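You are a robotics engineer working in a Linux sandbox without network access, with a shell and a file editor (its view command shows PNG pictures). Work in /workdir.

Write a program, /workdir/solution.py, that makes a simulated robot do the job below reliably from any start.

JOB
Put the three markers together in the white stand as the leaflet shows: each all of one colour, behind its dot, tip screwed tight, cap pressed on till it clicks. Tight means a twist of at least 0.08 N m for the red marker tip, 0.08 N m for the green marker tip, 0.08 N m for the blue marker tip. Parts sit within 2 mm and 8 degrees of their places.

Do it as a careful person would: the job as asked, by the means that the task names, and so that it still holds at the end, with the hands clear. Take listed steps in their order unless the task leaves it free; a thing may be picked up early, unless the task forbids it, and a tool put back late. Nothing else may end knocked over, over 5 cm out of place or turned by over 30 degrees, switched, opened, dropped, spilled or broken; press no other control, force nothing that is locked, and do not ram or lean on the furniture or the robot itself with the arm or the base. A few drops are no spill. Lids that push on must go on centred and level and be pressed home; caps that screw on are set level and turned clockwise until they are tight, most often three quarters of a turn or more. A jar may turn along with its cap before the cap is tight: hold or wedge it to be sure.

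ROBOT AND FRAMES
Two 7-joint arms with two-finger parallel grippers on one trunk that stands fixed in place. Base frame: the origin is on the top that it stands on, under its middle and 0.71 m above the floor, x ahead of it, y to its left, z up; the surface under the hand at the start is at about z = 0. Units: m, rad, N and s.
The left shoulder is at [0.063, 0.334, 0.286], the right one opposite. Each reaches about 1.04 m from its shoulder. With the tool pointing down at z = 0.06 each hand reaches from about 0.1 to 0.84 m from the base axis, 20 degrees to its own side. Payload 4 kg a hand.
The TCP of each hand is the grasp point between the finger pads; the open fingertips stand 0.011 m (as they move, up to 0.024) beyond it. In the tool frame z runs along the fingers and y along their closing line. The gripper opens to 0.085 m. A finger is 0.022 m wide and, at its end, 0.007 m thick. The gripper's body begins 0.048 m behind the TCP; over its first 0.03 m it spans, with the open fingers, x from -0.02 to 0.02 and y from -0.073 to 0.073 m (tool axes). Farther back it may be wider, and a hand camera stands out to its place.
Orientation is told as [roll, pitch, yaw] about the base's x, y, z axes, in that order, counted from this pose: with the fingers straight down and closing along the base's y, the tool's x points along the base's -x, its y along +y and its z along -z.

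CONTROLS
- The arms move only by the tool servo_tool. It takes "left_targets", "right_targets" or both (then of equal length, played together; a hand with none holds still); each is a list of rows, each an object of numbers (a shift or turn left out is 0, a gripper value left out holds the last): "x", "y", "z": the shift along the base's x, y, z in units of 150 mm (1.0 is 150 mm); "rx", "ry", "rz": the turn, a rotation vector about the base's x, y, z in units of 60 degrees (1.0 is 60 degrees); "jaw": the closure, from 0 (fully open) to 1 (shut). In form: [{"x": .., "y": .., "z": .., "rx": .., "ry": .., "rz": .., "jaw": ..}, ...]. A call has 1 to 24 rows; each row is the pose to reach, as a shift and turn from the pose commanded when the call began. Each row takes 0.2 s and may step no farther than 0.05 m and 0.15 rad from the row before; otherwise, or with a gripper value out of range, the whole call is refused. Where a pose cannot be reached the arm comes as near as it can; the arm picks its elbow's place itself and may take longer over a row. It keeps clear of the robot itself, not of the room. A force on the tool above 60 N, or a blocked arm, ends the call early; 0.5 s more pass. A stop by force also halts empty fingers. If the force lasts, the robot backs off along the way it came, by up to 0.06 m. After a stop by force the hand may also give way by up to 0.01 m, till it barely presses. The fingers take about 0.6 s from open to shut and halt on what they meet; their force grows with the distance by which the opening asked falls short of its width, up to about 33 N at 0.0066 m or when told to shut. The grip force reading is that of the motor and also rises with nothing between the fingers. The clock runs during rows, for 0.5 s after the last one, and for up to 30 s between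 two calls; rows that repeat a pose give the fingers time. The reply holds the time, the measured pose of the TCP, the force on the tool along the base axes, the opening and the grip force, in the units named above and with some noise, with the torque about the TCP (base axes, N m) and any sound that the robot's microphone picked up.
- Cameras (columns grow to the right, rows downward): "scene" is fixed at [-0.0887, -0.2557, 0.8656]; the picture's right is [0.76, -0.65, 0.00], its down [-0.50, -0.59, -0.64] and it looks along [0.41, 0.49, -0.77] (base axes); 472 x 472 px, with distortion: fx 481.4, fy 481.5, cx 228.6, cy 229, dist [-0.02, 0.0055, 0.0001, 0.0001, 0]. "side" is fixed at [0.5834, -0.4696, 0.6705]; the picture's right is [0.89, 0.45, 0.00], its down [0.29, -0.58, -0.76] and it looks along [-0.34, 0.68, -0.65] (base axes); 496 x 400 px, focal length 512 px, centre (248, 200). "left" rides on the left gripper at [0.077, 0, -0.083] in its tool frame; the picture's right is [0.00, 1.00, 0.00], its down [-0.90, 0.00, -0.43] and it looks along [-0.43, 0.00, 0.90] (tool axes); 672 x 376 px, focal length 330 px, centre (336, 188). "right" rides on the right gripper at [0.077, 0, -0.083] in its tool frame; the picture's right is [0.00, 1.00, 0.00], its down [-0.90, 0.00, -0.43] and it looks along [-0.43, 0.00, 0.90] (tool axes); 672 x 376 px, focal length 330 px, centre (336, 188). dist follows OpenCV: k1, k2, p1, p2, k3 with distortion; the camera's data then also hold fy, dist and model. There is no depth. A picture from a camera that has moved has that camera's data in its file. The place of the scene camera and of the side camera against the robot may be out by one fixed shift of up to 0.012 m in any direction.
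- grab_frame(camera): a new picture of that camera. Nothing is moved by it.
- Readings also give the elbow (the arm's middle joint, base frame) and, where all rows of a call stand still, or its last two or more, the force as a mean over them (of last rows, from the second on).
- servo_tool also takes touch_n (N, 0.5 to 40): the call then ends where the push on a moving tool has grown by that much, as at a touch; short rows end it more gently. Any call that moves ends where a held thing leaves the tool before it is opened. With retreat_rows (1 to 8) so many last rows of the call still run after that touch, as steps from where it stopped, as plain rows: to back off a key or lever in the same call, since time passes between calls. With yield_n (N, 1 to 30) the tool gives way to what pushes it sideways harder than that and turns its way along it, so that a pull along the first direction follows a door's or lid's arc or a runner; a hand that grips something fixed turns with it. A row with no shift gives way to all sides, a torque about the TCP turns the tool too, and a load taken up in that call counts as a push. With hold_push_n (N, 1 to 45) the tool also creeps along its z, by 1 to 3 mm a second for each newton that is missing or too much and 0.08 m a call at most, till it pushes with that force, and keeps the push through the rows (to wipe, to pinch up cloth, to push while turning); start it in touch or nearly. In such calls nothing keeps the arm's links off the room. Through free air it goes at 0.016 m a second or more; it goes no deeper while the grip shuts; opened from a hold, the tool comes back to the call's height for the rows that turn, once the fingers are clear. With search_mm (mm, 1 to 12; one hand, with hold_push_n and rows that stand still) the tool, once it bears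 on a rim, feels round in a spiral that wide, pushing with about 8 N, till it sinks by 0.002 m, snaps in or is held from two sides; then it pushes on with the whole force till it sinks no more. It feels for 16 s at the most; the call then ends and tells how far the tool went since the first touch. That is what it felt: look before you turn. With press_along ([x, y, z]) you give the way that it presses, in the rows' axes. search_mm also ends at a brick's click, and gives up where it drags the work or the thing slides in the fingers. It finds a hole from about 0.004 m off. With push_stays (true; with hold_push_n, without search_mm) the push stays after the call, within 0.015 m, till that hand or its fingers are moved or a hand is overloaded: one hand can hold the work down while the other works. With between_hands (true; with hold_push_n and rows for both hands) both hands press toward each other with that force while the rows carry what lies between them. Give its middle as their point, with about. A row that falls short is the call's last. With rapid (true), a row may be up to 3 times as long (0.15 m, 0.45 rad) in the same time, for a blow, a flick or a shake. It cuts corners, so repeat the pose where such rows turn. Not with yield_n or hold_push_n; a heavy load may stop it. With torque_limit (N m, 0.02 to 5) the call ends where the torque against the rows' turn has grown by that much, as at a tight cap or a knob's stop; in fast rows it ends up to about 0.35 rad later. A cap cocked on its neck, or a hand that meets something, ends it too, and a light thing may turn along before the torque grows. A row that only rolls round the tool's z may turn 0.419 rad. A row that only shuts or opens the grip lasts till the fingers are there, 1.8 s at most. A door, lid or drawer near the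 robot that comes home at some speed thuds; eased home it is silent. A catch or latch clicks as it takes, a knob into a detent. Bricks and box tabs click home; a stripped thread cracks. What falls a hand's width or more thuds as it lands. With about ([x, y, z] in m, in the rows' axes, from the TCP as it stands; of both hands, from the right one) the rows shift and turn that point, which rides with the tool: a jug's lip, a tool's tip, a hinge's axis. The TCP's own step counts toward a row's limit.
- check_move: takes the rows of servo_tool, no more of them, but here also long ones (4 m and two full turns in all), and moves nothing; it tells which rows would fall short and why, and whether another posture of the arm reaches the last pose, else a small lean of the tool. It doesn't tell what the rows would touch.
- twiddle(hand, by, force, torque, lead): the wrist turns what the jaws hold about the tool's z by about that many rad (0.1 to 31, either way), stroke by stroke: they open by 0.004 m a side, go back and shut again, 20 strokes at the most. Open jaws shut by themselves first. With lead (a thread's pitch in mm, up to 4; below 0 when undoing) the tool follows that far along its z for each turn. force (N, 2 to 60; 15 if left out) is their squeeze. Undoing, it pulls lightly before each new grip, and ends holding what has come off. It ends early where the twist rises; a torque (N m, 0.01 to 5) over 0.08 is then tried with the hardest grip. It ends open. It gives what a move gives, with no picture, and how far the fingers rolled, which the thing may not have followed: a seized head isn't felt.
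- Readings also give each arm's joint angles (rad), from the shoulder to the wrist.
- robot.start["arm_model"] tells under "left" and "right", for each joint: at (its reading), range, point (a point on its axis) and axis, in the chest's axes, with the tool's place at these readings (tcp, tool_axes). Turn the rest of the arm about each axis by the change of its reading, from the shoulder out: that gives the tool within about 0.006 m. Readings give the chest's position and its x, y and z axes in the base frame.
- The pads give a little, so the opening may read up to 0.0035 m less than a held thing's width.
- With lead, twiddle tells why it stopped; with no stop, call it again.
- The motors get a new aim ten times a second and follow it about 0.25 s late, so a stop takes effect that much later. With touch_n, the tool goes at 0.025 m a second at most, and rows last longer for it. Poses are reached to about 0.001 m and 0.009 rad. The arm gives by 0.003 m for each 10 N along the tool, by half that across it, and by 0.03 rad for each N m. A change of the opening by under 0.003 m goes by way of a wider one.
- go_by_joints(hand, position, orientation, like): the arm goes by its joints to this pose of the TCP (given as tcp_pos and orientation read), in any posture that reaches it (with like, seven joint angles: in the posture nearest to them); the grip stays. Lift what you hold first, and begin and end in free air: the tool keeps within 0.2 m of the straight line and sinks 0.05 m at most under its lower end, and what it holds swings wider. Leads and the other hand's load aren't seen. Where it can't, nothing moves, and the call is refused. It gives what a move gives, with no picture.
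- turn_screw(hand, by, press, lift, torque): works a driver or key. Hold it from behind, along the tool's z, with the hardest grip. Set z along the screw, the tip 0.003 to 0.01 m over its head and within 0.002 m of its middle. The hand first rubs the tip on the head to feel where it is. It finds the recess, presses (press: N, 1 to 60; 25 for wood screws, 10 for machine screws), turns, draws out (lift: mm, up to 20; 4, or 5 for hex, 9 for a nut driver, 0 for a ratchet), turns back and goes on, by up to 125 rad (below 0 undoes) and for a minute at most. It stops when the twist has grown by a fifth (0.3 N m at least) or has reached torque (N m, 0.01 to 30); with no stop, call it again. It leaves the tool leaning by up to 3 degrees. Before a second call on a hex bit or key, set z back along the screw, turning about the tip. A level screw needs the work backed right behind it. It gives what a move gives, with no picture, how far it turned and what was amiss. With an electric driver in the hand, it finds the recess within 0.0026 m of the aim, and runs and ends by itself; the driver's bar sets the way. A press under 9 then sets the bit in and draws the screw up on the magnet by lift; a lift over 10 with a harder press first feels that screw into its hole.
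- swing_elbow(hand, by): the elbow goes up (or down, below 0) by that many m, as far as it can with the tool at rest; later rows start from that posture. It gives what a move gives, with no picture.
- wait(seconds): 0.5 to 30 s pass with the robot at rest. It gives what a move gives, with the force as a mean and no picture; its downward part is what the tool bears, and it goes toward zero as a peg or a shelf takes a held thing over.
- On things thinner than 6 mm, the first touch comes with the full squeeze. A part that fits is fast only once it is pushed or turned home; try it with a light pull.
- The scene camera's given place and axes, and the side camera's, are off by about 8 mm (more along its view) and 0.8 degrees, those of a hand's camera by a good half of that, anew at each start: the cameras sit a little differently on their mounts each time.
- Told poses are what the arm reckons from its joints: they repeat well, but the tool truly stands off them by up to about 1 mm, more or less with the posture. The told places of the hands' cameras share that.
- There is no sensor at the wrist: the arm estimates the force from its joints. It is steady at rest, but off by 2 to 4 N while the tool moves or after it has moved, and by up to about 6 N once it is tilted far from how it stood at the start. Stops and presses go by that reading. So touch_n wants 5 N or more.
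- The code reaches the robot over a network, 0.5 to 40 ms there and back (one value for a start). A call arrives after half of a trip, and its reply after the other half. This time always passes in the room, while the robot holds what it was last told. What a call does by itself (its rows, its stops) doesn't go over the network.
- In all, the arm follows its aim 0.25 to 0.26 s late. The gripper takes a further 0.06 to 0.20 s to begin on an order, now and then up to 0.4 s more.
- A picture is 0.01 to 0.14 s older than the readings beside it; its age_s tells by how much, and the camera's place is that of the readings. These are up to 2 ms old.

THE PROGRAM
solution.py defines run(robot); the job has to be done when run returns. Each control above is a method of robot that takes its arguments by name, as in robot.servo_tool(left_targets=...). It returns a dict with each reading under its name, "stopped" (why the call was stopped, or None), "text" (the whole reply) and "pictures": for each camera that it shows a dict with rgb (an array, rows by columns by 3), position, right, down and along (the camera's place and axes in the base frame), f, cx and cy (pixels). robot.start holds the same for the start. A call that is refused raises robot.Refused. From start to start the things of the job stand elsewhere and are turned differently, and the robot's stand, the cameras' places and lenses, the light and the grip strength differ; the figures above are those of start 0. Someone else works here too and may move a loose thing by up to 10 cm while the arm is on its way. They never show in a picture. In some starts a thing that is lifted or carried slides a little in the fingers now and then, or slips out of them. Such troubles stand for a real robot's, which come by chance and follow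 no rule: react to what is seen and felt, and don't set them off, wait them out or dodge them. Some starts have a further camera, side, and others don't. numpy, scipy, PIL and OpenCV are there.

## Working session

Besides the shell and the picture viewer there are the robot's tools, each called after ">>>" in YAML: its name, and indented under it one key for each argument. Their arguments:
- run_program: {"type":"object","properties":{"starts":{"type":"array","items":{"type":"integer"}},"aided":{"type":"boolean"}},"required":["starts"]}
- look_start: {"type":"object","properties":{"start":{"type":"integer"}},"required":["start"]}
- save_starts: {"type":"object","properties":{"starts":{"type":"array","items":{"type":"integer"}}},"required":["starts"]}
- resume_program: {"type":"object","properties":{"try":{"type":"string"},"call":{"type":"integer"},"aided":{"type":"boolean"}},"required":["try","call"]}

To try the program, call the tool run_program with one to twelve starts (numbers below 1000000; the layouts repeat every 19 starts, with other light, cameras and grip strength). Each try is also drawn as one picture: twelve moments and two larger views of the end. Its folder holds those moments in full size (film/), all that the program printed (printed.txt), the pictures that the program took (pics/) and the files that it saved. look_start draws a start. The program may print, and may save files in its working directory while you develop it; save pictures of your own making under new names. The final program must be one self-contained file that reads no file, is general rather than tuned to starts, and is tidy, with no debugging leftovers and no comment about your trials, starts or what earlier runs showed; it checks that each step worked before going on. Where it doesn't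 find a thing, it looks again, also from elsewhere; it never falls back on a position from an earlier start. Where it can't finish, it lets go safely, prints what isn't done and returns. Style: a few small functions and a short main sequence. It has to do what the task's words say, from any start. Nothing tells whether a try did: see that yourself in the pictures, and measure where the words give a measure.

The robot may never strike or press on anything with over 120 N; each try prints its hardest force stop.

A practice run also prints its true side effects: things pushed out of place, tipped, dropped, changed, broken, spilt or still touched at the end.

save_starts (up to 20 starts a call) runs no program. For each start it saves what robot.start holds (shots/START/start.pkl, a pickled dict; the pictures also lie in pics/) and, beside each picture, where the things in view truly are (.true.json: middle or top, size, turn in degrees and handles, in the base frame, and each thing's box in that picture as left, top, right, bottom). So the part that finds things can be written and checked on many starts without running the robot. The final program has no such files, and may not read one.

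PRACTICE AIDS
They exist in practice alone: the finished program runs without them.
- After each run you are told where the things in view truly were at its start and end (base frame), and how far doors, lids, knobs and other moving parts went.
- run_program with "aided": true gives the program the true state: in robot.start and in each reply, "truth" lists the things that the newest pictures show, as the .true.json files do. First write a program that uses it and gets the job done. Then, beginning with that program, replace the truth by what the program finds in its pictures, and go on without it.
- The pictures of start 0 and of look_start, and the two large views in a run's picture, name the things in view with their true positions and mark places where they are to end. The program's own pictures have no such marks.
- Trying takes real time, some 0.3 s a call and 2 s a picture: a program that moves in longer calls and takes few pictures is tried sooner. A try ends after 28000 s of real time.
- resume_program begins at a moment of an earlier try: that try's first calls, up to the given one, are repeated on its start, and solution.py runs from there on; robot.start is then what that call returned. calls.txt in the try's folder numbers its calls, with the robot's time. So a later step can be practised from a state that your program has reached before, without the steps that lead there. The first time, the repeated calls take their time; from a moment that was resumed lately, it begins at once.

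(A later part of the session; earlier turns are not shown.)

>>> run_program:
  starts: [300,301,302,303,304,305,306,307,308,309,310,311]

```text
start 300: the program ran to its end; ended at 781 s after 411 calls; force stops 0; side effects: none; picture: runs/018_start300/film.png
truly, at the start (base frame, m): marker stand middle [0.299, 0.11, 0.029], turned -90.0 degrees; red marker barrel middle [0.261, 0.258, 0.049], turned -31.0 degrees; red ink cartridge middle [0.377, 0.142, 0.049], turned -90.0 degrees; green marker barrel middle [0.332, -0.036, 0.049], turned -176.0 degrees; green ink cartridge middle [0.445, 0.142, 0.049], turned -90.0 degrees; blue marker barrel middle [0.502, 0.175, 0.049], turned 28.0 degrees; blue ink cartridge middle [0.377, 0.078, 0.049], turned -90.0 degrees; red marker tip middle [0.377, 0.014, 0.038], turned -90.0 degrees; red marker cap middle [0.214, 0.155, 0.037], turned -118.0 degrees; green marker tip middle [0.225, 0.078, 0.038], turned -90.0 degrees; green marker cap middle [0.377, 0.206, 0.035], turned -90.0 degrees; blue marker tip middle [0.225, 0.206, 0.038], turned -90.0 degrees; blue marker cap middle [0.205, 0.03, 0.037], turned -163.0 degrees; marker leaflet middle [0.66, 0.31, 0.133], turned -88.0 degrees; phone stand middle [0.452, -0.123, 0.037], turned -114.0 degrees; long grey twin marker cap middle [0.363, 0.427, 0.012], turned -88.0 degrees
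truly, at the end (base frame, m): marker stand middle [0.299, 0.11, 0.029], turned -90.0 degrees; red marker barrel middle [0.305, 0.168, 0.073], turned -90.0 degrees; red ink cartridge middle [0.305, 0.168, 0.088], turned -91.0 degrees; green marker barrel middle [0.305, 0.11, 0.073], turned -92.0 degrees; green ink cartridge middle [0.304, 0.11, 0.088], turned -112.0 degrees; blue marker barrel middle [0.305, 0.052, 0.073], turned -91.0 degrees; blue ink cartridge middle [0.305, 0.053, 0.088], turned -92.0 degrees; red marker tip middle [0.305, 0.168, 0.136], turned 121.0 degrees; red marker cap middle [0.305, 0.168, 0.149], turned -110.0 degrees; green marker tip middle [0.305, 0.11, 0.136], turned 123.0 degrees; green marker cap middle [0.305, 0.11, 0.149], turned -135.0 degrees; blue marker tip middle [0.305, 0.052, 0.136], turned 78.0 degrees; blue marker cap middle [0.305, 0.052, 0.149], turned -179.0 degrees; black sign pen middle [0.357, 0.539, 0.005], turned -99.0 degrees; grey twin-tip pen middle [0.337, 0.556, 0.004], turned -100.0 degrees; peach gel pen middle [0.346, 0.565, 0.005], turned -99.0 degrees
All three markers are put together.
time 780.7 views 74 tries [1, 1, 1, 1, 1, 1, 1, 1, 1, 1, 1, 1]

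start 301: the program ran to its end; ended at 742 s after 396 calls; force stops 0; side effects: none; picture: runs/018_start301/film.png
truly, at the start (base frame, m): marker stand middle [0.299, 0.01, 0.029], turned -90.0 degrees; red marker barrel middle [0.472, -0.136, 0.049], turned -1.0 degrees; red ink cartridge middle [0.377, 0.042, 0.049], turned -90.0 degrees; green marker barrel middle [0.376, 0.164, 0.049], turned -102.0 degrees; green ink cartridge middle [0.445, 0.042, 0.049], turned -90.0 degrees; blue marker barrel middle [0.231, -0.141, 0.049], turned 175.0 degrees; blue ink cartridge middle [0.377, -0.022, 0.049], turned -90.0 degrees; red marker tip middle [0.359, -0.091, 0.04], turned -150.0 degrees; red marker cap middle [0.212, 0.041, 0.037], turned -63.0 degrees; green marker tip middle [0.226, -0.032, 0.04], turned 79.0 degrees; green marker cap middle [0.377, 0.106, 0.035], turned -90.0 degrees; blue marker tip middle [0.225, 0.106, 0.038], turned -90.0 degrees; blue marker cap middle [0.225, -0.086, 0.035], turned -90.0 degrees; phone stand middle [0.452, -0.223, 0.037], turned -114.0 degrees; frosted gel pen cap middle [0.369, 0.187, 0.004], turned -102.0 degrees; thick marker cap middle [0.342, 0.212, 0.007], turned -125.0 degrees
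truly, at the end (base frame, m): marker stand middle [0.299, 0.01, 0.029], turned -90.0 degrees; red marker barrel middle [0.305, 0.068, 0.073], turned -91.0 degrees; red ink cartridge middle [0.305, 0.067, 0.088], turned -105.0 degrees; green marker barrel middle [0.305, 0.01, 0.073], turned -91.0 degrees; green ink cartridge middle [0.305, 0.011, 0.088], turned -104.0 degrees; blue marker barrel middle [0.305, -0.048, 0.073], turned -92.0 degrees; blue ink cartridge middle [0.305, -0.049, 0.088], turned -110.0 degrees; red marker tip middle [0.305, 0.068, 0.136], turned 57.0 degrees; red marker cap middle [0.305, 0.068, 0.149], turned -24.0 degrees; green marker tip middle [0.305, 0.01, 0.136], turned -139.0 degrees; green marker cap middle [0.305, 0.01, 0.149], turned -122.0 degrees; blue marker tip middle [0.305, -0.048, 0.136], turned 102.0 degrees; blue marker cap middle [0.305, -0.048, 0.149], turned -73.0 degrees; pen holder middle [0.477, 0.575, 0.051], turned -84.0 degrees; thick black marker middle [0.332, 0.503, 0.008], turned -97.0 degrees; wooden pen tray middle [0.285, -0.55, 0.012], turned 0.0 degrees
All three markers are put together.
time 742.0 views 72 tries [1, 1, 1, 1, 1, 1, 1, 1, 1, 1, 1, 1]

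start 302: the program ran to its end; ended at 757 s after 415 calls; force stops 0; side effects: none; picture: runs/018_start302/film.png
truly, at the start (base frame, m): marker stand middle [0.249, 0.06, 0.029], turned -90.0 degrees; red marker barrel middle [0.198, -0.062, 0.029], turned 168.0 degrees; red ink cartridge middle [0.327, 0.092, 0.049], turned -90.0 degrees; green marker barrel middle [0.319, -0.125, 0.049], turned -59.0 degrees; green ink cartridge middle [0.395, 0.092, 0.049], turned -90.0 degrees; blue marker barrel middle [0.453, 0.075, 0.049], turned -123.0 degrees; blue ink cartridge middle [0.327, 0.028, 0.049], turned -90.0 degrees; red marker tip middle [0.327, -0.036, 0.038], turned -90.0 degrees; red marker cap middle [0.182, 0.107, 0.037], turned -2.0 degrees; green marker tip middle [0.175, 0.028, 0.038], turned -90.0 degrees; green marker cap middle [0.327, 0.156, 0.035], turned -90.0 degrees; blue marker tip middle [0.175, 0.156, 0.038], turned -90.0 degrees; blue marker cap middle [0.171, -0.022, 0.037], turned -104.0 degrees; marker leaflet middle [0.603, 0.182, 0.133], turned -92.0 degrees; olive gel pen cap middle [0.4, 0.214, 0.004], turned 81.0 degrees; phone stand middle [0.402, -0.173, 0.037], turned -114.0 degrees
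truly, at the end (base frame, m): marker stand middle [0.249, 0.06, 0.029], turned -90.0 degrees; red marker barrel middle [0.255, 0.117, 0.073], turned -90.0 degrees; red ink cartridge middle [0.255, 0.117, 0.088], turned -86.0 degrees; green marker barrel middle [0.255, 0.06, 0.073], turned -90.0 degrees; green ink cartridge middle [0.255, 0.06, 0.088], turned -78.0 degrees; blue marker barrel middle [0.255, 0.002, 0.073], turned -90.0 degrees; blue ink cartridge middle [0.255, 0.002, 0.088], turned -80.0 degrees; red marker tip middle [0.255, 0.117, 0.136], turned 124.0 degrees; red marker cap middle [0.255, 0.117, 0.149], turned -29.0 degrees; green marker tip middle [0.255, 0.06, 0.136], turned 86.0 degrees; green marker cap middle [0.255, 0.06, 0.149], turned -119.0 degrees; blue marker tip middle [0.255, 0.002, 0.136], turned 99.0 degrees; blue marker cap middle [0.255, 0.002, 0.149], turned -58.0 degrees; pen holder middle [0.427, 0.625, 0.051], turned -84.0 degrees; black brush pen middle [0.323, 0.534, 0.005], turned -98.0 degrees; black double marker middle [0.317, 0.522, 0.005], turned -99.0 degrees
All three markers are put together.
time 757.4 views 75 tries [2, 1, 1, 1, 1, 1, 1, 1, 1, 1, 1, 1]

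start 303: the program ran to its end; ended at 749 s after 398 calls; force stops 0; side effects: none; picture: runs/018_start303/film.png
truly, at the start (base frame, m): marker stand middle [0.299, 0.01, 0.029], turned -90.0 degrees; red marker barrel middle [0.202, -0.158, 0.049], turned -139.0 degrees; red ink cartridge middle [0.377, 0.042, 0.049], turned -90.0 degrees; green marker barrel middle [0.504, -0.088, 0.049], turned 118.0 degrees; green ink cartridge middle [0.445, 0.042, 0.049], turned -90.0 degrees; blue marker barrel middle [0.306, 0.163, 0.049], turned -65.0 degrees; blue ink cartridge middle [0.377, -0.022, 0.049], turned -90.0 degrees; red marker tip middle [0.377, -0.086, 0.038], turned -90.0 degrees; red marker cap middle [0.225, 0.042, 0.035], turned -90.0 degrees; green marker tip middle [0.225, -0.022, 0.038], turned -90.0 degrees; green marker cap middle [0.377, 0.106, 0.035], turned -90.0 degrees; blue marker tip middle [0.225, 0.106, 0.038], turned -90.0 degrees; blue marker cap middle [0.225, -0.086, 0.035], turned -90.0 degrees; phone stand middle [0.452, -0.223, 0.037], turned -114.0 degrees; marker leaflet middle [0.632, 0.165, 0.133], turned -93.0 degrees; olive gel pen cap middle [0.45, 0.164, 0.004], turned 81.0 degrees
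truly, at the end (base frame, m): marker stand middle [0.299, 0.01, 0.029], turned -90.0 degrees; red marker barrel middle [0.305, 0.068, 0.073], turned -92.0 degrees; red ink cartridge middle [0.306, 0.068, 0.088], turned -106.0 degrees; green marker barrel middle [0.305, 0.01, 0.073], turned -90.0 degrees; green ink cartridge middle [0.305, 0.011, 0.088], turned -108.0 degrees; blue marker barrel middle [0.305, -0.048, 0.073], turned -90.0 degrees; blue ink cartridge middle [0.304, -0.048, 0.088], turned -107.0 degrees; red marker tip middle [0.305, 0.068, 0.136], turned 111.0 degrees; red marker cap middle [0.305, 0.068, 0.149], turned -102.0 degrees; green marker tip middle [0.305, 0.01, 0.136], turned 59.0 degrees; green marker cap middle [0.305, 0.01, 0.149], turned -120.0 degrees; blue marker tip middle [0.305, -0.048, 0.136], turned 91.0 degrees; blue marker cap middle [0.305, -0.048, 0.149], turned -85.0 degrees; pen holder middle [0.477, 0.575, 0.051], turned -84.0 degrees; thick black marker middle [0.332, 0.503, 0.008], turned -97.0 degrees; wooden pen tray middle [0.285, -0.55, 0.012], turned 0.0 degrees
truly, parts that move: right table drawer slides from 0 (shut) to 280 (open) mm: 0 at the start, 0 to 0 on the way, 0 at the end
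All three markers are put together.
time 749.2 views 73 tries [1, 1, 1, 1, 1, 1, 1, 1, 1, 1, 1, 1]

start 304: the program ran to its end; ended at 726 s after 384 calls; force stops 0; side effects: none; picture: runs/018_start304/film.png
truly, at the start (base frame, m): marker stand middle [0.299, 0.06, 0.029], turned -90.0 degrees; red marker barrel middle [0.503, 0.067, 0.049], turned 114.0 degrees; red ink cartridge middle [0.377, 0.092, 0.049], turned -90.0 degrees; green marker barrel middle [0.204, 0.234, 0.049], turned -57.0 degrees; green ink cartridge middle [0.445, 0.092, 0.049], turned -90.0 degrees; blue marker barrel middle [0.497, -0.086, 0.049], turned 155.0 degrees; blue ink cartridge middle [0.377, 0.028, 0.049], turned -90.0 degrees; red marker tip middle [0.366, -0.016, 0.04], turned 75.0 degrees; red marker cap middle [0.236, 0.082, 0.037], turned 61.0 degrees; green marker tip middle [0.225, 0.028, 0.038], turned -90.0 degrees; green marker cap middle [0.377, 0.156, 0.035], turned -90.0 degrees; blue marker tip middle [0.236, 0.153, 0.04], turned 46.0 degrees; blue marker cap middle [0.225, -0.036, 0.035], turned -90.0 degrees; marker leaflet middle [0.64, 0.27, 0.133], turned -89.0 degrees; plain twin-tip pen cap middle [0.372, 0.312, 0.004], turned -142.0 degrees; long grey twin marker cap middle [0.363, 0.377, 0.012], turned -88.0 degrees
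truly, at the end (base frame, m): marker stand middle [0.299, 0.06, 0.029], turned -90.0 degrees; red marker barrel middle [0.305, 0.118, 0.073], turned -90.0 degrees; red ink cartridge middle [0.305, 0.118, 0.088], turned -75.0 degrees; green marker barrel middle [0.305, 0.06, 0.073], turned -89.0 degrees; green ink cartridge middle [0.305, 0.059, 0.088], turned -82.0 degrees; blue marker barrel middle [0.305, 0.002, 0.073], turned -91.0 degrees; blue ink cartridge middle [0.304, 0.002, 0.088], turned -78.0 degrees; red marker tip middle [0.305, 0.118, 0.136], turned 0.0 degrees; red marker cap middle [0.305, 0.118, 0.149], turned -34.0 degrees; green marker tip middle [0.305, 0.06, 0.136], turned 91.0 degrees; green marker cap middle [0.305, 0.06, 0.149], turned -135.0 degrees; blue marker tip middle [0.305, 0.002, 0.136], turned 173.0 degrees; blue marker cap middle [0.305, 0.002, 0.149], turned -109.0 degrees; thick black marker middle [0.332, 0.553, 0.008], turned -97.0 degrees; long double marker cap middle [0.302, 0.533, 0.006], turned 81.0 degrees; peach gel pen middle [0.346, 0.515, 0.005], turned -99.0 degrees
All three markers are put together.
time 726.4 views 72 tries [1, 1, 1, 1, 1, 1, 1, 1, 1, 1, 1, 1]

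start 305: the program ran to its end; ended at 792 s after 422 calls; force stops 0; side effects: none; picture: runs/018_start305/film.png
truly, at the start (base frame, m): marker stand middle [0.293, -0.012, 0.029], turned -93.0 degrees; red marker barrel middle [0.464, 0.228, 0.013], turned -105.0 degrees; red ink cartridge middle [0.373, 0.015, 0.049], turned -93.0 degrees; green marker barrel middle [0.516, 0.099, 0.049], turned 159.0 degrees; green ink cartridge middle [0.44, 0.011, 0.049], turned -93.0 degrees; blue marker barrel middle [0.294, 0.162, 0.049], turned -54.0 degrees; blue ink cartridge middle [0.369, -0.049, 0.049], turned -93.0 degrees; red marker tip middle [0.365, -0.113, 0.038], turned -93.0 degrees; red marker cap middle [0.221, 0.024, 0.035], turned -93.0 degrees; green marker tip middle [0.217, -0.04, 0.038], turned -93.0 degrees; green marker cap middle [0.376, 0.079, 0.035], turned -93.0 degrees; blue marker tip middle [0.237, 0.107, 0.04], turned -179.0 degrees; blue marker cap middle [0.213, -0.104, 0.035], turned -93.0 degrees; phone stand middle [0.452, -0.223, 0.037], turned -114.0 degrees; frosted gel pen cap middle [0.369, 0.187, 0.004], turned -102.0 degrees; marker work board middle [0.329, -0.014, 0.008], turned -93.0 degrees
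truly, at the end (base frame, m): marker stand middle [0.293, -0.012, 0.029], turned -93.0 degrees; red marker barrel middle [0.302, 0.046, 0.073], turned -93.0 degrees; red ink cartridge middle [0.302, 0.046, 0.088], turned -76.0 degrees; green marker barrel middle [0.298, -0.013, 0.073], turned -93.0 degrees; green ink cartridge middle [0.299, -0.013, 0.088], turned -79.0 degrees; blue marker barrel middle [0.296, -0.07, 0.073], turned -95.0 degrees; blue ink cartridge middle [0.296, -0.07, 0.088], turned -98.0 degrees; red marker tip middle [0.302, 0.046, 0.136], turned 114.0 degrees; red marker cap middle [0.302, 0.046, 0.149], turned -59.0 degrees; green marker tip middle [0.298, -0.013, 0.136], turned 118.0 degrees; green marker cap middle [0.298, -0.013, 0.149], turned 148.0 degrees; blue marker tip middle [0.296, -0.07, 0.136], turned -39.0 degrees; blue marker cap middle [0.296, -0.07, 0.149], turned -78.0 degrees; pen holder middle [0.477, 0.575, 0.051], turned -84.0 degrees; thick black marker middle [0.332, 0.503, 0.008], turned -97.0 degrees; wooden pen tray middle [0.285, -0.55, 0.012], turned 0.0 degrees
All three markers are put together.
time 791.7 views 75 tries [2, 1, 1, 1, 1, 1, 1, 1, 1, 1, 1, 1]

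start 306: the program ran to its end; ended at 777 s after 417 calls; force stops 0; side effects: none; picture: runs/018_start306/film.png
truly, at the start (base frame, m): marker stand middle [0.299, 0.01, 0.029], turned -90.0 degrees; red marker barrel middle [0.336, -0.149, 0.049], turned -177.0 degrees; red ink cartridge middle [0.377, 0.042, 0.049], turned -90.0 degrees; green marker barrel middle [0.515, 0.16, 0.049], turned 32.0 degrees; green ink cartridge middle [0.445, 0.042, 0.049], turned -90.0 degrees; blue marker barrel middle [0.446, -0.086, 0.059], turned 91.0 degrees; blue ink cartridge middle [0.377, -0.022, 0.049], turned -90.0 degrees; red marker tip middle [0.364, -0.104, 0.04], turned -100.0 degrees; red marker cap middle [0.225, 0.042, 0.035], turned -90.0 degrees; green marker tip middle [0.225, -0.022, 0.038], turned -90.0 degrees; green marker cap middle [0.377, 0.106, 0.035], turned -90.0 degrees; blue marker tip middle [0.225, 0.106, 0.038], turned -90.0 degrees; blue marker cap middle [0.225, -0.086, 0.035], turned -90.0 degrees; phone stand middle [0.452, -0.223, 0.037], turned -114.0 degrees; olive gel pen cap middle [0.45, 0.164, 0.004], turned 81.0 degrees; frosted gel pen cap middle [0.369, 0.187, 0.004], turned -102.0 degrees
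truly, at the end (base frame, m): marker stand middle [0.299, 0.01, 0.029], turned -90.0 degrees; red marker barrel middle [0.305, 0.068, 0.073], turned -91.0 degrees; red ink cartridge middle [0.305, 0.068, 0.088], turned -110.0 degrees; green marker barrel middle [0.304, 0.011, 0.073], turned -90.0 degrees; green ink cartridge middle [0.304, 0.01, 0.088], turned -108.0 degrees; blue marker barrel middle [0.305, -0.048, 0.073], turned -90.0 degrees; blue ink cartridge middle [0.305, -0.049, 0.088], turned -107.0 degrees; red marker tip middle [0.305, 0.068, 0.136], turned 43.0 degrees; red marker cap middle [0.305, 0.068, 0.149], turned -119.0 degrees; green marker tip middle [0.304, 0.011, 0.136], turned 90.0 degrees; green marker cap middle [0.304, 0.011, 0.149], turned -117.0 degrees; blue marker tip middle [0.305, -0.048, 0.136], turned 82.0 degrees; blue marker cap middle [0.305, -0.048, 0.149], turned -91.0 degrees; pen holder middle [0.477, 0.575, 0.051], turned -84.0 degrees; thick black marker middle [0.332, 0.503, 0.008], turned -97.0 degrees; grey rollerball pen middle [0.334, 0.565, 0.005], turned -92.0 degrees
the left hand did not get there: stopped in row 12 (left hand): the held thing left the tool; the commanded pose is now the measured one
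All three markers are put together.
time 776.6 views 77 tries [1, 3, 1, 1, 1, 1, 1, 1, 1, 1, 1, 1]

start 307: the program ran to its end; ended at 833 s after 460 calls; force stops 0; side effects: none; picture: runs/018_start307/film.png
truly, at the start (base frame, m): marker stand middle [0.299, 0.01, 0.029], turned -90.0 degrees; red marker barrel middle [0.204, -0.107, 0.029], turned -165.0 degrees; red ink cartridge middle [0.377, 0.042, 0.049], turned -90.0 degrees; green marker barrel middle [0.502, 0.148, 0.049], turned -173.0 degrees; green ink cartridge middle [0.445, 0.042, 0.049], turned -90.0 degrees; blue marker barrel middle [0.221, 0.164, 0.049], turned 59.0 degrees; blue ink cartridge middle [0.377, -0.022, 0.049], turned -90.0 degrees; red marker tip middle [0.377, -0.086, 0.038], turned -90.0 degrees; red marker cap middle [0.218, 0.043, 0.036], turned -90.0 degrees; green marker tip middle [0.225, -0.022, 0.038], turned -90.0 degrees; green marker cap middle [0.377, 0.106, 0.035], turned -90.0 degrees; blue marker tip middle [0.225, 0.106, 0.038], turned -90.0 degrees; blue marker cap middle [0.235, -0.062, 0.029], turned -15.0 degrees; marker leaflet middle [0.662, 0.206, 0.133], turned -81.0 degrees; olive gel pen cap middle [0.45, 0.164, 0.004], turned 81.0 degrees; frosted gel pen cap middle [0.369, 0.187, 0.004], turned -102.0 degrees
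truly, at the end (base frame, m): marker stand middle [0.299, 0.01, 0.029], turned -90.0 degrees; red marker barrel middle [0.305, 0.068, 0.073], turned -90.0 degrees; red ink cartridge middle [0.306, 0.068, 0.088], turned -75.0 degrees; green marker barrel middle [0.304, 0.01, 0.073], turned -91.0 degrees; green ink cartridge middle [0.305, 0.009, 0.088], turned -73.0 degrees; blue marker barrel middle [0.305, -0.048, 0.073], turned -89.0 degrees; blue ink cartridge middle [0.305, -0.049, 0.088], turned -78.0 degrees; red marker tip middle [0.305, 0.068, 0.136], turned -150.0 degrees; red marker cap middle [0.305, 0.068, 0.149], turned -59.0 degrees; green marker tip middle [0.304, 0.01, 0.136], turned 56.0 degrees; green marker cap middle [0.304, 0.01, 0.149], turned -122.0 degrees; blue marker tip middle [0.305, -0.048, 0.136], turned 78.0 degrees; blue marker cap middle [0.305, -0.048, 0.149], turned -137.0 degrees; pen holder middle [0.477, 0.575, 0.051], turned -84.0 degrees; thick black marker middle [0.332, 0.503, 0.008], turned -97.0 degrees; grey rollerball pen middle [0.334, 0.565, 0.005], turned -92.0 degrees
truly, parts that move: right table drawer slides from 0 (shut) to 280 (open) mm: 0 at the start, 0 to 0 on the way, 0 at the end
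All three markers are put together.
time 833.1 views 81 tries [2, 1, 1, 1, 1, 1, 1, 1, 1, 1, 1, 3]

start 308: the program ran to its end; ended at 772 s after 416 calls; force stops 0; side effects: none; picture: runs/018_start308/film.png
truly, at the start (base frame, m): marker stand middle [0.299, 0.11, 0.029], turned -90.0 degrees; red marker barrel middle [0.515, 0.092, 0.049], turned 92.0 degrees; red ink cartridge middle [0.377, 0.142, 0.049], turned -90.0 degrees; green marker barrel middle [0.227, -0.045, 0.049], turned 61.0 degrees; green ink cartridge middle [0.445, 0.142, 0.049], turned -90.0 degrees; blue marker barrel middle [0.348, -0.043, 0.049], turned -4.0 degrees; blue ink cartridge middle [0.377, 0.078, 0.049], turned -90.0 degrees; red marker tip middle [0.396, 0.026, 0.04], turned -88.0 degrees; red marker cap middle [0.225, 0.142, 0.035], turned -90.0 degrees; green marker tip middle [0.222, 0.097, 0.04], turned -115.0 degrees; green marker cap middle [0.391, 0.221, 0.037], turned 134.0 degrees; blue marker tip middle [0.225, 0.206, 0.038], turned -90.0 degrees; blue marker cap middle [0.225, 0.014, 0.035], turned -90.0 degrees; plain twin-tip pen cap middle [0.372, 0.362, 0.004], turned -142.0 degrees; peach gel pen cap middle [0.357, 0.344, 0.005], turned -170.0 degrees; long black twin marker cap middle [0.362, 0.381, 0.004], turned -90.0 degrees
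truly, at the end (base frame, m): marker stand middle [0.299, 0.11, 0.029], turned -90.0 degrees; red marker barrel middle [0.305, 0.168, 0.073], turned -91.0 degrees; red ink cartridge middle [0.305, 0.167, 0.088], turned -78.0 degrees; green marker barrel middle [0.305, 0.109, 0.073], turned -90.0 degrees; green ink cartridge middle [0.305, 0.109, 0.088], turned -79.0 degrees; blue marker barrel middle [0.305, 0.052, 0.073], turned -90.0 degrees; blue ink cartridge middle [0.305, 0.051, 0.088], turned -86.0 degrees; red marker tip middle [0.305, 0.168, 0.136], turned -178.0 degrees; red marker cap middle [0.305, 0.168, 0.149], turned -102.0 degrees; green marker tip middle [0.305, 0.109, 0.136], turned 97.0 degrees; green marker cap middle [0.305, 0.109, 0.149], turned 149.0 degrees; blue marker tip middle [0.305, 0.052, 0.136], turned 118.0 degrees; blue marker cap middle [0.305, 0.052, 0.149], turned -116.0 degrees; black sign pen middle [0.357, 0.539, 0.005], turned -99.0 degrees; grey twin-tip pen middle [0.337, 0.556, 0.004], turned -100.0 degrees; peach gel pen middle [0.346, 0.565, 0.005], turned -99.0 degrees
the green cap does not show where it was
All three markers are put together.
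time 771.5 views 77 tries [1, 1, 1, 1, 1, 1, 1, 1, 1, 1, 3, 1]

start 309: the program ran to its end; ended at 884 s after 490 calls; force stops 0; side effects: none; picture: runs/018_start309/film.png
truly, at the start (base frame, m): marker stand middle [0.287, -0.09, 0.029], turned -94.0 degrees; red marker barrel middle [0.326, -0.236, 0.049], turned 99.0 degrees; red ink cartridge middle [0.377, -0.058, 0.049], turned -90.0 degrees; green marker barrel middle [0.529, -0.053, 0.013], turned 66.0 degrees; green ink cartridge middle [0.445, -0.058, 0.049], turned -90.0 degrees; blue marker barrel middle [0.508, 0.031, 0.013], turned -135.0 degrees; blue ink cartridge middle [0.377, -0.122, 0.049], turned -90.0 degrees; red marker tip middle [0.377, -0.186, 0.038], turned -90.0 degrees; red marker cap middle [0.225, -0.058, 0.035], turned -90.0 degrees; green marker tip middle [0.225, -0.122, 0.038], turned -90.0 degrees; green marker cap middle [0.377, 0.006, 0.035], turned -90.0 degrees; blue marker tip middle [0.225, 0.006, 0.038], turned -90.0 degrees; blue marker cap middle [0.225, -0.186, 0.035], turned -90.0 degrees; marker leaflet middle [0.654, 0.092, 0.133], turned -91.0 degrees; olive gel pen cap middle [0.446, 0.067, 0.004], turned 86.0 degrees; phone stand middle [0.452, -0.323, 0.037], turned -114.0 degrees
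truly, at the end (base frame, m): marker stand middle [0.287, -0.09, 0.029], turned -94.0 degrees; red marker barrel middle [0.297, -0.032, 0.073], turned -95.0 degrees; red ink cartridge middle [0.297, -0.033, 0.088], turned -92.0 degrees; green marker barrel middle [0.293, -0.091, 0.073], turned -95.0 degrees; green ink cartridge middle [0.293, -0.09, 0.088], turned -107.0 degrees; blue marker barrel middle [0.288, -0.148, 0.073], turned -94.0 degrees; blue ink cartridge middle [0.288, -0.148, 0.088], turned -102.0 degrees; red marker tip middle [0.297, -0.032, 0.136], turned 98.0 degrees; red marker cap middle [0.297, -0.032, 0.149], turned -62.0 degrees; green marker tip middle [0.293, -0.091, 0.136], turned 131.0 degrees; green marker cap middle [0.293, -0.091, 0.149], turned -120.0 degrees; blue marker tip middle [0.288, -0.148, 0.136], turned 92.0 degrees; blue marker cap middle [0.288, -0.148, 0.149], turned -97.0 degrees; pen holder middle [0.477, 0.475, 0.051], turned -84.0 degrees; grey rollerball pen middle [0.334, 0.465, 0.005], turned -92.0 degrees; olive gel pen middle [0.333, 0.429, 0.004], turned -94.0 degrees
truly, parts that move: right table drawer slides from 0 (shut) to 280 (open) mm: 0 at the start, 0 to 0 on the way, 0 at the end
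All three markers are put together.
time 883.5 views 84 tries [1, 3, 3, 1, 1, 1, 1, 1, 1, 1, 1, 1]

start 310: the program ran to its end; ended at 776 s after 418 calls; force stops 0; side effects: none; picture: runs/018_start310/film.png
truly, at the start (base frame, m): marker stand middle [0.293, 0.002, 0.029], turned -91.0 degrees; red marker barrel middle [0.502, 0.109, 0.049], turned -65.0 degrees; red ink cartridge middle [0.371, 0.032, 0.049], turned -91.0 degrees; green marker barrel middle [0.279, 0.182, 0.049], turned 79.0 degrees; green ink cartridge middle [0.439, 0.03, 0.049], turned -91.0 degrees; blue marker barrel middle [0.328, 0.161, 0.049], turned 23.0 degrees; blue ink cartridge middle [0.37, -0.032, 0.049], turned -91.0 degrees; red marker tip middle [0.369, -0.096, 0.038], turned -91.0 degrees; red marker cap middle [0.21, 0.025, 0.037], turned 114.0 degrees; green marker tip middle [0.218, -0.029, 0.038], turned -91.0 degrees; green marker cap middle [0.373, 0.096, 0.035], turned -91.0 degrees; blue marker tip middle [0.221, 0.099, 0.038], turned -91.0 degrees; blue marker cap middle [0.225, -0.108, 0.037], turned -167.0 degrees; olive gel pen cap middle [0.45, 0.164, 0.004], turned 81.0 degrees; frosted gel pen cap middle [0.369, 0.187, 0.004], turned -102.0 degrees; thick marker cap middle [0.342, 0.212, 0.007], turned -125.0 degrees
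truly, at the end (base frame, m): marker stand middle [0.293, 0.002, 0.029], turned -91.0 degrees; red marker barrel middle [0.3, 0.06, 0.073], turned -93.0 degrees; red ink cartridge middle [0.3, 0.06, 0.088], turned -104.0 degrees; green marker barrel middle [0.299, 0.002, 0.073], turned -92.0 degrees; green ink cartridge middle [0.299, 0.002, 0.088], turned -110.0 degrees; blue marker barrel middle [0.298, -0.057, 0.073], turned -92.0 degrees; blue ink cartridge middle [0.298, -0.056, 0.088], turned -105.0 degrees; red marker tip middle [0.3, 0.06, 0.136], turned 117.0 degrees; red marker cap middle [0.3, 0.06, 0.149], turned 86.0 degrees; green marker tip middle [0.299, 0.002, 0.136], turned 77.0 degrees; green marker cap middle [0.299, 0.002, 0.149], turned -132.0 degrees; blue marker tip middle [0.298, -0.057, 0.136], turned 78.0 degrees; blue marker cap middle [0.298, -0.057, 0.149], turned 176.0 degrees; pen holder middle [0.477, 0.575, 0.051], turned -84.0 degrees; thick black marker middle [0.332, 0.503, 0.008], turned -97.0 degrees; olive gel pen middle [0.333, 0.529, 0.004], turned -94.0 degrees
All three markers are put together.
time 775.6 views 74 tries [1, 1, 1, 1, 1, 1, 1, 1, 1, 1, 1, 1]

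start 311: the program ran to its end; ended at 744 s after 392 calls; force stops 0; side effects: none; picture: runs/018_start311/film.png
truly, at the start (base frame, m): marker stand middle [0.299, 0.01, 0.029], turned -90.0 degrees; red marker barrel middle [0.51, 0.048, 0.049], turned 53.0 degrees; red ink cartridge middle [0.377, 0.042, 0.049], turned -90.0 degrees; green marker barrel middle [0.511, -0.078, 0.049], turned -65.0 degrees; green ink cartridge middle [0.445, 0.042, 0.049], turned -90.0 degrees; blue marker barrel middle [0.514, -0.008, 0.049], turned 59.0 degrees; blue ink cartridge middle [0.377, -0.022, 0.049], turned -90.0 degrees; red marker tip middle [0.377, -0.086, 0.038], turned -90.0 degrees; red marker cap middle [0.209, 0.036, 0.037], turned 1.0 degrees; green marker tip middle [0.225, -0.022, 0.038], turned -90.0 degrees; green marker cap middle [0.377, 0.106, 0.035], turned -90.0 degrees; blue marker tip middle [0.225, 0.106, 0.038], turned -90.0 degrees; blue marker cap middle [0.206, -0.081, 0.037], turned -123.0 degrees; phone stand middle [0.452, -0.223, 0.037], turned -114.0 degrees; flask lid middle [0.767, -0.138, 0.147], turned -90.0 degrees; olive gel pen cap middle [0.45, 0.164, 0.004], turned 81.0 degrees
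truly, at the end (base frame, m): marker stand middle [0.299, 0.01, 0.029], turned -90.0 degrees; red marker barrel middle [0.305, 0.068, 0.073], turned -90.0 degrees; red ink cartridge middle [0.305, 0.068, 0.088], turned -112.0 degrees; green marker barrel middle [0.305, 0.01, 0.073], turned -90.0 degrees; green ink cartridge middle [0.304, 0.01, 0.088], turned -108.0 degrees; blue marker barrel middle [0.305, -0.049, 0.073], turned -90.0 degrees; blue ink cartridge middle [0.305, -0.049, 0.088], turned -94.0 degrees; red marker tip middle [0.305, 0.068, 0.136], turned 114.0 degrees; red marker cap middle [0.305, 0.068, 0.149], turned -9.0 degrees; green marker tip middle [0.305, 0.01, 0.136], turned 102.0 degrees; green marker cap middle [0.305, 0.01, 0.149], turned -137.0 degrees; blue marker tip middle [0.305, -0.049, 0.136], turned 98.0 degrees; blue marker cap middle [0.305, -0.049, 0.149], turned -106.0 degrees; pen holder middle [0.477, 0.575, 0.051], turned -84.0 degrees; thick black marker middle [0.332, 0.503, 0.008], turned -97.0 degrees; grey rollerball pen middle [0.334, 0.565, 0.005], turned -92.0 degrees
All three markers are put together.
time 744.3 views 72 tries [1, 1, 1, 1, 1, 1, 1, 1, 1, 1, 1, 1]
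```

```bash
cd /workdir; grep -v "^      \. \(check\)" runs/018_start306/log.txt | grep -B14 -A22 "!! put" | cut -c1-230
```

```text
  best_plan (0.0s) green barrel try 0 cost 1.9 left final=True pick[0.5149 0.1601 0.0845] roll 202 lean 0 gz 0.085 put[0.3043 0.0104 0.109 ] roll 113 lean 0 goaltilt 0
      . mv l 177.7 [0.5152, 0.1583, 0.3502] [0, 0, -179] F [-0.9, -0.7, 0.0] w 0.0347 j 0.1 0.5 -0.5 1.2 0.2 1.5 -0.5 ez 0.66  
      . mv l 179.2 [0.5149, 0.1612, 0.1642] [0, 0, -179] F [0.0, -1.2, -0.8] w 0.0347 j 0.1 0.6 -0.4 1.6 0.3 1.0 -0.6 ez 0.63  
      . view 34
  pose_below (0.1s) green barrel: at [515.1 160.1  47.8] tilt 0.0 yaw 120 lk 0.65
      . mv l 182.8 [0.515, 0.1615, 0.1258] [0, 0, -179] F [-1.5, -2.2, 1.2] w 0.0347 j 0.1 0.7 -0.4 1.6 0.3 0.9 -0.6 ez 0.62 {'touch_n': 8} 
      . view 35
  pose_below (0.1s) green barrel: at [515.  160.1  47.4] tilt 0.0 yaw 120 lk 0.78
      . mv l 184.7 [0.515, 0.1595, 0.1252] [0, 0, -180] F [-1.1, -1.3, 0.0] w 0.0347 j 0.1 0.7 -0.4 1.6 0.3 0.9 -0.6 ez 0.62  
      . mv l 187.4 [0.5148, 0.1605, 0.0846] [0, 0, -180] F [-0.5, -0.3, 1.0] w 0.0347 j 0.1 0.7 -0.4 1.7 0.3 0.8 -0.6 ez 0.61 {'touch_n': 8} 
      . mv l 188.3 [0.5148, 0.1605, 0.0847] [0, 0, -180] F [-0.9, -0.5, 0.9] w 0.0259 j 0.1 0.7 -0.4 1.7 0.3 0.8 -0.6 ez 0.61  
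      . mv l 189.4 [0.515, 0.1594, 0.1146] [0, 0, -180] F [-0.2, -1.4, -0.8] w 0.0259 j 0.1 0.7 -0.4 1.6 0.3 0.9 -0.6 ez 0.62  
      . mv l 190.5 [0.5146, 0.1599, 0.2242] [0, 0, -180] F [0.3, -1.5, -0.9] w 0.0259 j 0.1 0.5 -0.5 1.5 0.2 1.2 -0.6 ez 0.65  
      . mv l 193.3 [0.3724, 0.0591, 0.2237] [0, 0, 99] F [-1.9, -1.3, 0.4] w 0.0 j 0.1 0.5 -0.9 1.7 0.4 1.1 0.3 ez 0.66  ['heard: thud', 'stopped in row 12 (left hand): the held thing left the tool; the commanded pose is now the m
  !! put the left hand did not get there: stopped in row 12 (left hand): the held thing left the tool; the commanded pose is now the measured one
      . mv l 195.4 [0.3732, 0.0599, 0.2237] [0, 0, 99] F [-1.4, -1.2, 0.2] w 0.0347 j 0.1 0.5 -0.9 1.7 0.4 1.1 0.3 ez 0.66  
  recover (0.0s) ok
      . mv l 196.4 [0.3727, 0.0597, 0.2698] [0, 0, 99] F [-0.8, -1.7, -0.1] w 0.0347 j 0.1 0.4 -0.9 1.6 0.3 1.3 0.4 ez 0.67  
      . mv l 199.1 [0.3741, 0.0601, 0.2684] [0, 0, 19] F [-0.5, -1.0, 0.2] w 0.0851 j -0.1 0.6 -1.3 1.6 0.6 1.4 1.5 ez 0.64  
      . view 36
      . mv l 203.7 [0.3736, 0.0593, 0.2704] [0, 0, 139] F [0.1, -1.5, -1.6] w 0.0851 j 0.2 0.4 -0.7 1.6 0.3 1.2 -0.2 ez 0.68  
      . view 37
      . mv l 208.2 [0.3732, 0.0599, 0.2703] [0, 0, -101] F [-0.7, -1.4, -0.9] w 0.0851 j 0.5 0.3 -0.3 1.6 0.1 1.2 -2.2 ez 0.69  
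      . view 38
  seen_at_seat (0.1s) False green barrel: at [373.5  59.9 187.7] tilt 0.4 yaw 39 LOST lk 0.00/1.0 off [ 68.7  49.4 115.1]
  notice_changes (0.0s) ['green barrel']
  find_again (1.2s) green barrel: at [431.7 100.6  62.9] tilt 0.5 yaw 82
  best_plan (0.0s) green barrel try 2 cost 1.0 left final=True pick[0.4317 0.1009 0.0992] roll 188 lean 0 gz 0.085 put[0.3051 0.0104 0.109 ] roll 128 lean 0 goaltilt 0
      . mv l 213.5 [0.4317, 0.1013, 0.2694] [0, 0, 157] F [0.0, -1.0, 0.1] w 0.0347 j 0.1 0.4 -0.6 1.6 0.2 1.3 -0.4 ez 0.67  
      . mv l 214.7 [0.4317, 0.1, 0.1791] [1, 0, 156] F [-0.4, -1.5, 0.9] w 0.0347 j 0.1 0.5 -0.6 1.7 0.3 1.0 -0.4 ez 0.66  
      . view 39
  pose_below (0.1s) green barrel: at [430.8 100.7  62.8] tilt 0.0 yaw 84 lk 0.83
      . mv l 218.4 [0.4313, 0.1006, 0.141] [1, 0, 156] F [0.5, -1.4, 0.8] w 0.0347 j 0.2 0.6 -0.6 1.8 0.3 0.9 -0.5 ez 0.64 {'touch_n': 8} 
      . view 40
  pose_below (0.1s) green barrel: at [431.2 101.2  63.2] tilt 0.0 yaw 83 lk 0.81
      . mv l 220.2 [0.4303, 0.1007, 0.1406] [0, 0, 159] F [0.9, -0.9, -0.3] w 0.0347 j 0.2 0.6 -0.5 1.8 0.3 0.9 -0.5 ez 0.64  
      . mv l 222.9 [0.4311, 0.1006, 0.0982] [0, 0, 159] F [0.2, -1.2, 1.0] w 0.0347 j 0.2 0.6 -0.5 1.8 0.4 0.8 -0.5 ez 0.63 {'touch_n': 8} 
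```

```bash
cd /workdir; grep -v "^      \. \(check\|mv\)" runs/018_start308/log.txt | grep -B4 -A14 "!! pose_below" | cut -c1-230; grep "cap: at" runs/018_start308/log.txt | head -3
```

```text
  best_plan (0.1s) green cap try 0 cost 2.2 left final=True pick[0.3924 0.2204 0.0513] roll 104 lean 1 gz 0.036 put[0.3068 0.1085 0.164 ] roll 102 lean 0 goaltilt 0
      . view 67
  pose_below (0.0s) green cap: at [393.  220.9  36.4] tilt 0.0 yaw -1 lk 0.93
      . view 68
  !! pose_below the green cap does not show where it was
  !! approach the green cap does not show where it was
  recover (0.0s) ok
      . view 69
      . view 70
      . view 71
  seen_at_seat (0.0s) False green cap: at [393.  220.9  36.4] tilt 0.0 yaw -1 LOST lk 0.00/1.0 off [  84.9  112.4 -112.6]
  notice_changes (0.0s) ['green cap']
  find_again (0.6s) green cap: at [447.  186.1  35.7] tilt 0.9 yaw -179
  best_plan (0.1s) green cap try 2 cost 0.9 left final=True pick[0.447  0.1859 0.0507] roll 97 lean 1 gz 0.036 put[0.3082 0.1085 0.164 ] roll 102 lean 0 goaltilt 0
      . view 72
  pose_below (0.1s) green cap: at [445.8 186.6  35.8] tilt 0.0 yaw 176 lk 0.93
      . view 73
  pose_below (0.0s) green cap: at [445.8 186.8  35.8] tilt 0.0 yaw 174 lk 0.87
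      . view 74
    red cap: at [226.5 140.5  34.5] tilt 1.4 yaw -3
    green cap: at [392.3 220.5  36.3] tilt 0.6 yaw -5
    blue cap: at [227.1  12.7  35.4] tilt 0.6 yaw -171
```

```bash
cd /workdir; grep -H "best_plan" runs/015_*/log.txt runs/018_*/log.txt | awk '{for(i=1;i<=NF;i++) if($i=="cost" && $(i+1)>6) print}' | cut -c6-200
```

```text
015_start209/log.txt:  best_plan (0.1s) red cap try 0 cost 6.2 right final=True pick[0.2363 0.0814 0.0522] roll 309 lean 0 gz 0.036 put[0.3051 0.117  0.164 ] roll 238 lean 0 goaltilt 0
015_start210/log.txt:  best_plan (0.6s) red barrel try 0 cost 18.7 left final=False pick[0.4744 0.2664 0.029 ] roll 238 lean 44 gz 0.089 put[ 0.5294 -0.135   0.0885] roll 242 lean 45 goaltilt 0
015_start211/log.txt:  best_plan (0.1s) red tip try 2 cost 6.9 right final=True pick[ 0.3785 -0.0844  0.039 ] roll 175 lean 4 gz 0.029 put[0.3057 0.0681 0.1405] roll 241 lean 0 goaltilt 0
015_start212/log.txt:  best_plan (1.4s) red barrel try 0 cost 14.6 right final=False pick[ 0.2106 -0.1264  0.0439] roll 209 lean 44 gz 0.028 put[ 0.545  -0.1156  0.0277] roll 270 lean 45 goaltilt
015_start212/log.txt:  best_plan (0.7s) blue cap try 0 cost 23.4 left final=False pick[ 0.2311 -0.0784  0.0438] roll 148 lean 17 gz 0.004 put[0.44   0.2327 0.0284] roll 116 lean 15 goaltilt 90
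015_start212/log.txt:  best_plan (0.9s) blue cap try 1 cost 12.4 left final=False pick[0.44   0.2641 0.0273] roll 249 lean 45 gz 0.035 put[0.4679 0.3078 0.0351] roll 276 lean 45 goaltilt 0
015_start214/log.txt:  best_plan (1.1s) blue barrel try 0 cost 23.7 left final=False pick[0.4827 0.0568 0.0408] roll 169 lean 0 gz 0.012 put[0.475  0.1815 0.0409] roll 110 lean 0 goaltilt 90
015_start214/log.txt:  best_plan (1.2s) blue barrel try 1 cost 13.5 left final=False pick[0.475  0.136  0.0285] roll 131 lean 30 gz 0.058 put[0.475  0.1606 0.0577] roll 77 lean 60 goaltilt 0
015_start214/log.txt:  best_plan (0.5s) green barrel try 0 cost 26.3 right final=False pick[ 0.5102 -0.0955  0.037 ] roll 239 lean 44 gz 0.000 put[ 0.5208 -0.4919  0.0369] roll 285 lean 45 goalti
015_start214/log.txt:  best_plan (0.5s) green barrel try 1 cost 12.3 right final=False pick[ 0.5521 -0.4378  0.027 ] roll 232 lean 45 gz 0.063 put[ 0.5379 -0.4622  0.0628] roll 281 lean 45 goalti
015_start214/log.txt:  best_plan (0.0s) green tip try 0 cost 14.9 left final=True pick[ 0.2252 -0.1215  0.0412] roll 104 lean 0 gz 0.029 put[ 0.2922 -0.0898  0.1405] roll 133 lean 0 goaltilt 0
015_start217/log.txt:  best_plan (0.7s) green cap try 0 cost 15.9 right final=False pick[0.3541 0.2152 0.0438] roll 275 lean 27 gz 0.029 put[0.4681 0.378  0.029 ] roll 179 lean 60 goaltilt 0
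015_start218/log.txt:  best_plan (0.6s) blue barrel try 0 cost 20.1 left final=False pick[0.4454 0.225  0.0296] roll 252 lean 45 gz 0.041 put[0.5365 0.4103 0.0413] roll 257 lean 45 goaltilt 0
015_start221/log.txt:  best_plan (0.6s) blue barrel try 0 cost 28.9 left final=False pick[0.3306 0.3257 0.0339] roll 225 lean 45 gz 0.027 put[ 0.5266 -0.2644  0.0273] roll 211 lean 45 goaltilt 0
015_start222/log.txt:  best_plan (0.6s) red barrel try 0 cost 26.1 left final=False pick[ 0.2098 -0.2495  0.0404] roll 204 lean 1 gz 0.012 put[0.4932 0.2116 0.0409] roll 256 lean 0 goaltilt 90
015_start222/log.txt:  best_plan (0.6s) red barrel try 1 cost 12.2 left final=False pick[0.4679 0.1678 0.0285] roll 290 lean 45 gz 0.063 put[0.475  0.1591 0.0628] roll 264 lean 45 goaltilt 0
015_start226/log.txt:  best_plan (0.7s) red barrel try 0 cost 15.5 right final=False pick[ 0.1921 -0.0865  0.0498] roll 190 lean 30 gz 0.024 put[ 0.5346 -0.258   0.0242] roll 264 lean 60 goaltilt
018_start302/log.txt:  best_plan (0.7s) red barrel try 0 cost 15.9 right final=False pick[ 0.1929 -0.0855  0.0492] roll 191 lean 30 gz 0.024 put[ 0.5346 -0.258   0.0242] roll 264 lean 60 goaltilt
018_start305/log.txt:  best_plan (0.6s) red barrel try 0 cost 19.7 left final=False pick[0.4631 0.226  0.0285] roll 242 lean 45 gz 0.046 put[ 0.5294 -0.135   0.046 ] roll 242 lean 45 goaltilt 0
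018_start307/log.txt:  best_plan (1.3s) red barrel try 0 cost 14.6 right final=False pick[ 0.2107 -0.1274  0.0438] roll 209 lean 44 gz 0.028 put[ 0.545  -0.1156  0.0277] roll 270 lean 45 goaltilt
018_start307/log.txt:  best_plan (0.8s) blue cap try 0 cost 23.4 left final=False pick[ 0.2311 -0.0794  0.0438] roll 148 lean 17 gz 0.004 put[0.44   0.2327 0.0284] roll 116 lean 15 goaltilt 90
018_start307/log.txt:  best_plan (0.6s) blue cap try 1 cost 12.4 left final=False pick[0.44   0.2641 0.0275] roll 249 lean 45 gz 0.035 put[0.4679 0.3078 0.0351] roll 276 lean 45 goaltilt 0
018_start309/log.txt:  best_plan (1.3s) blue barrel try 0 cost 23.1 left final=False pick[0.482  0.0572 0.0415] roll 169 lean 0 gz 0.012 put[0.475  0.1815 0.0409] roll 110 lean 0 goaltilt 90
018_start309/log.txt:  best_plan (1.2s) blue barrel try 1 cost 13.4 right final=False pick[0.475  0.1309 0.027 ] roll 239 lean 45 gz 0.063 put[0.4259 0.18   0.0628] roll 286 lean 45 goaltilt 0
018_start309/log.txt:  best_plan (0.5s) green barrel try 0 cost 26.2 right final=False pick[ 0.5122 -0.09    0.0374] roll 239 lean 44 gz 0.006 put[ 0.5239 -0.2034  0.0369] roll 78 lean 45 goaltil
018_start309/log.txt:  best_plan (0.4s) green barrel try 1 cost 12.6 right final=False pick[ 0.5521 -0.2522  0.0285] roll 130 lean 45 gz 0.063 put[ 0.5328 -0.2329  0.0628] roll 113 lean 45 goalti
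018_start309/log.txt:  best_plan (0.1s) green tip try 0 cost 7.6 left final=True pick[ 0.2246 -0.1218  0.0407] roll 97 lean 0 gz 0.029 put[ 0.2924 -0.09    0.1405] roll 133 lean 0 goaltilt 0
```

```bash
cd /workdir; for f in runs/016_* runs/017_*; do grep -v "^      \." $f/log.txt | awk -v f=$f '/best_plan/{p=$0; for(i=1;i<=NF;i++) if($i=="cost") c=$(i+1); if(c>35){getline a; getline b; getline d; print substr(f,6), substr(p,19,75), "=>", substr(a,1,28),"|",substr(b,1,40),"|", substr(d,1,45)}}'; done | grep -v start115 | cut -c1-230; grep -n "blue barrel\|grab_frame\|" runs/017_start115/calls.txt | sed -n 150,175p
```

```text
016_start111  blue cartridge try 2 cost 161.4 right final=False pick[0.0864 0.0197 0.035 =>   lies_as_planned (0.0s) Fal |   best_plan (0.5s) blue cartridge try 3  |   recover (0.0s) ok
016_start111  blue cartridge try 4 cost 159.9 right final=False pick[0.0819 0.0271 0.035 =>   recover (0.0s) ok |   best_plan (0.4s) blue cartridge try 5  |   lies_as_planned (0.0s) True blue cartridge:
016_start111 way was found to move the blue cartridge =>   recover (0.0s) ok |   !! best_plan no way was found to move  |   recover (0.0s) ok
016_start111 way was found to move the blue cartridge =>   recover (0.0s) ok |   !! best_plan no way was found to move  |   recover (0.0s) ok
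016_start111 way was found to move the blue cartridge =>   recover (0.0s) ok |   !! best_plan no way was found to move  |   recover (0.0s) ok
016_start111 way was found to move the blue cartridge =>   recover (0.0s) ok |   !! best_plan no way was found to move  |   recover (0.0s) ok
016_start111 way was found to move the blue cartridge =>   recover (0.0s) ok |   !! best_plan no way was found to move  |   recover (0.0s) ok
016_start111 way was found to move the blue cartridge =>   recover (0.0s) ok |   !! best_plan no way was found to move  |   recover (0.0s) ok
016_start111 way was found to move the blue cartridge =>   recover (0.0s) ok |   best_plan (0.1s) red cartridge try 0 c |   lies_as_planned (0.0s) True red cartridge: 
016_start114  blue cartridge try 8 cost 38.6 right final=False pick[ 0.5502 -0.0423  0.0 =>   ** FAULT belief blue cartr |   lies_as_planned (0.0s) False blue cart |   seen_at_seat (0.0s) False blue cartridge: a
017_start119  red cap try 1 cost 77.4 left final=False pick[ 0.2593 -0.0741  0.0663] rol =>   !! pose_below the red cap  |   !! approach the red cap does not show  |   recover (0.0s) ok
017_start122  red cap try 8 cost 37.9 right final=False pick[ 0.387  -0.0915  0.03  ] ro =>   pose_below (0.0s) red cap: |   pose_below (0.0s) red cap: at [ 394.6  |   see_load (0.0s) True red cap: at [545.7 -65
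150:150 189.9 s servo_tool
151:151 191.1 s servo_tool
152:152 192.3 s servo_tool
153:153 193.3 s wait
154:154 194.2 s servo_tool
155:155 194.9 s servo_tool
156:156 196.2 s servo_tool
157:157 197.2 s wait
158:158 197.2 s grab_frame
159:159 200.8 s servo_tool
160:160 201.8 s wait
161:161 201.8 s grab_frame
162:162 205.3 s servo_tool
163:163 206.4 s wait
164:164 206.4 s grab_frame
165:165 207.3 s check_move
166:166 211.9 s servo_tool
167:167 213.2 s servo_tool
168:168 214.2 s wait
169:169 214.2 s grab_frame
170:170 216.8 s servo_tool
171:171 217.8 s wait
172:172 217.8 s grab_frame
173:173 218.6 s servo_tool
174:174 221.1 s servo_tool
175:175 222.1 s wait
```

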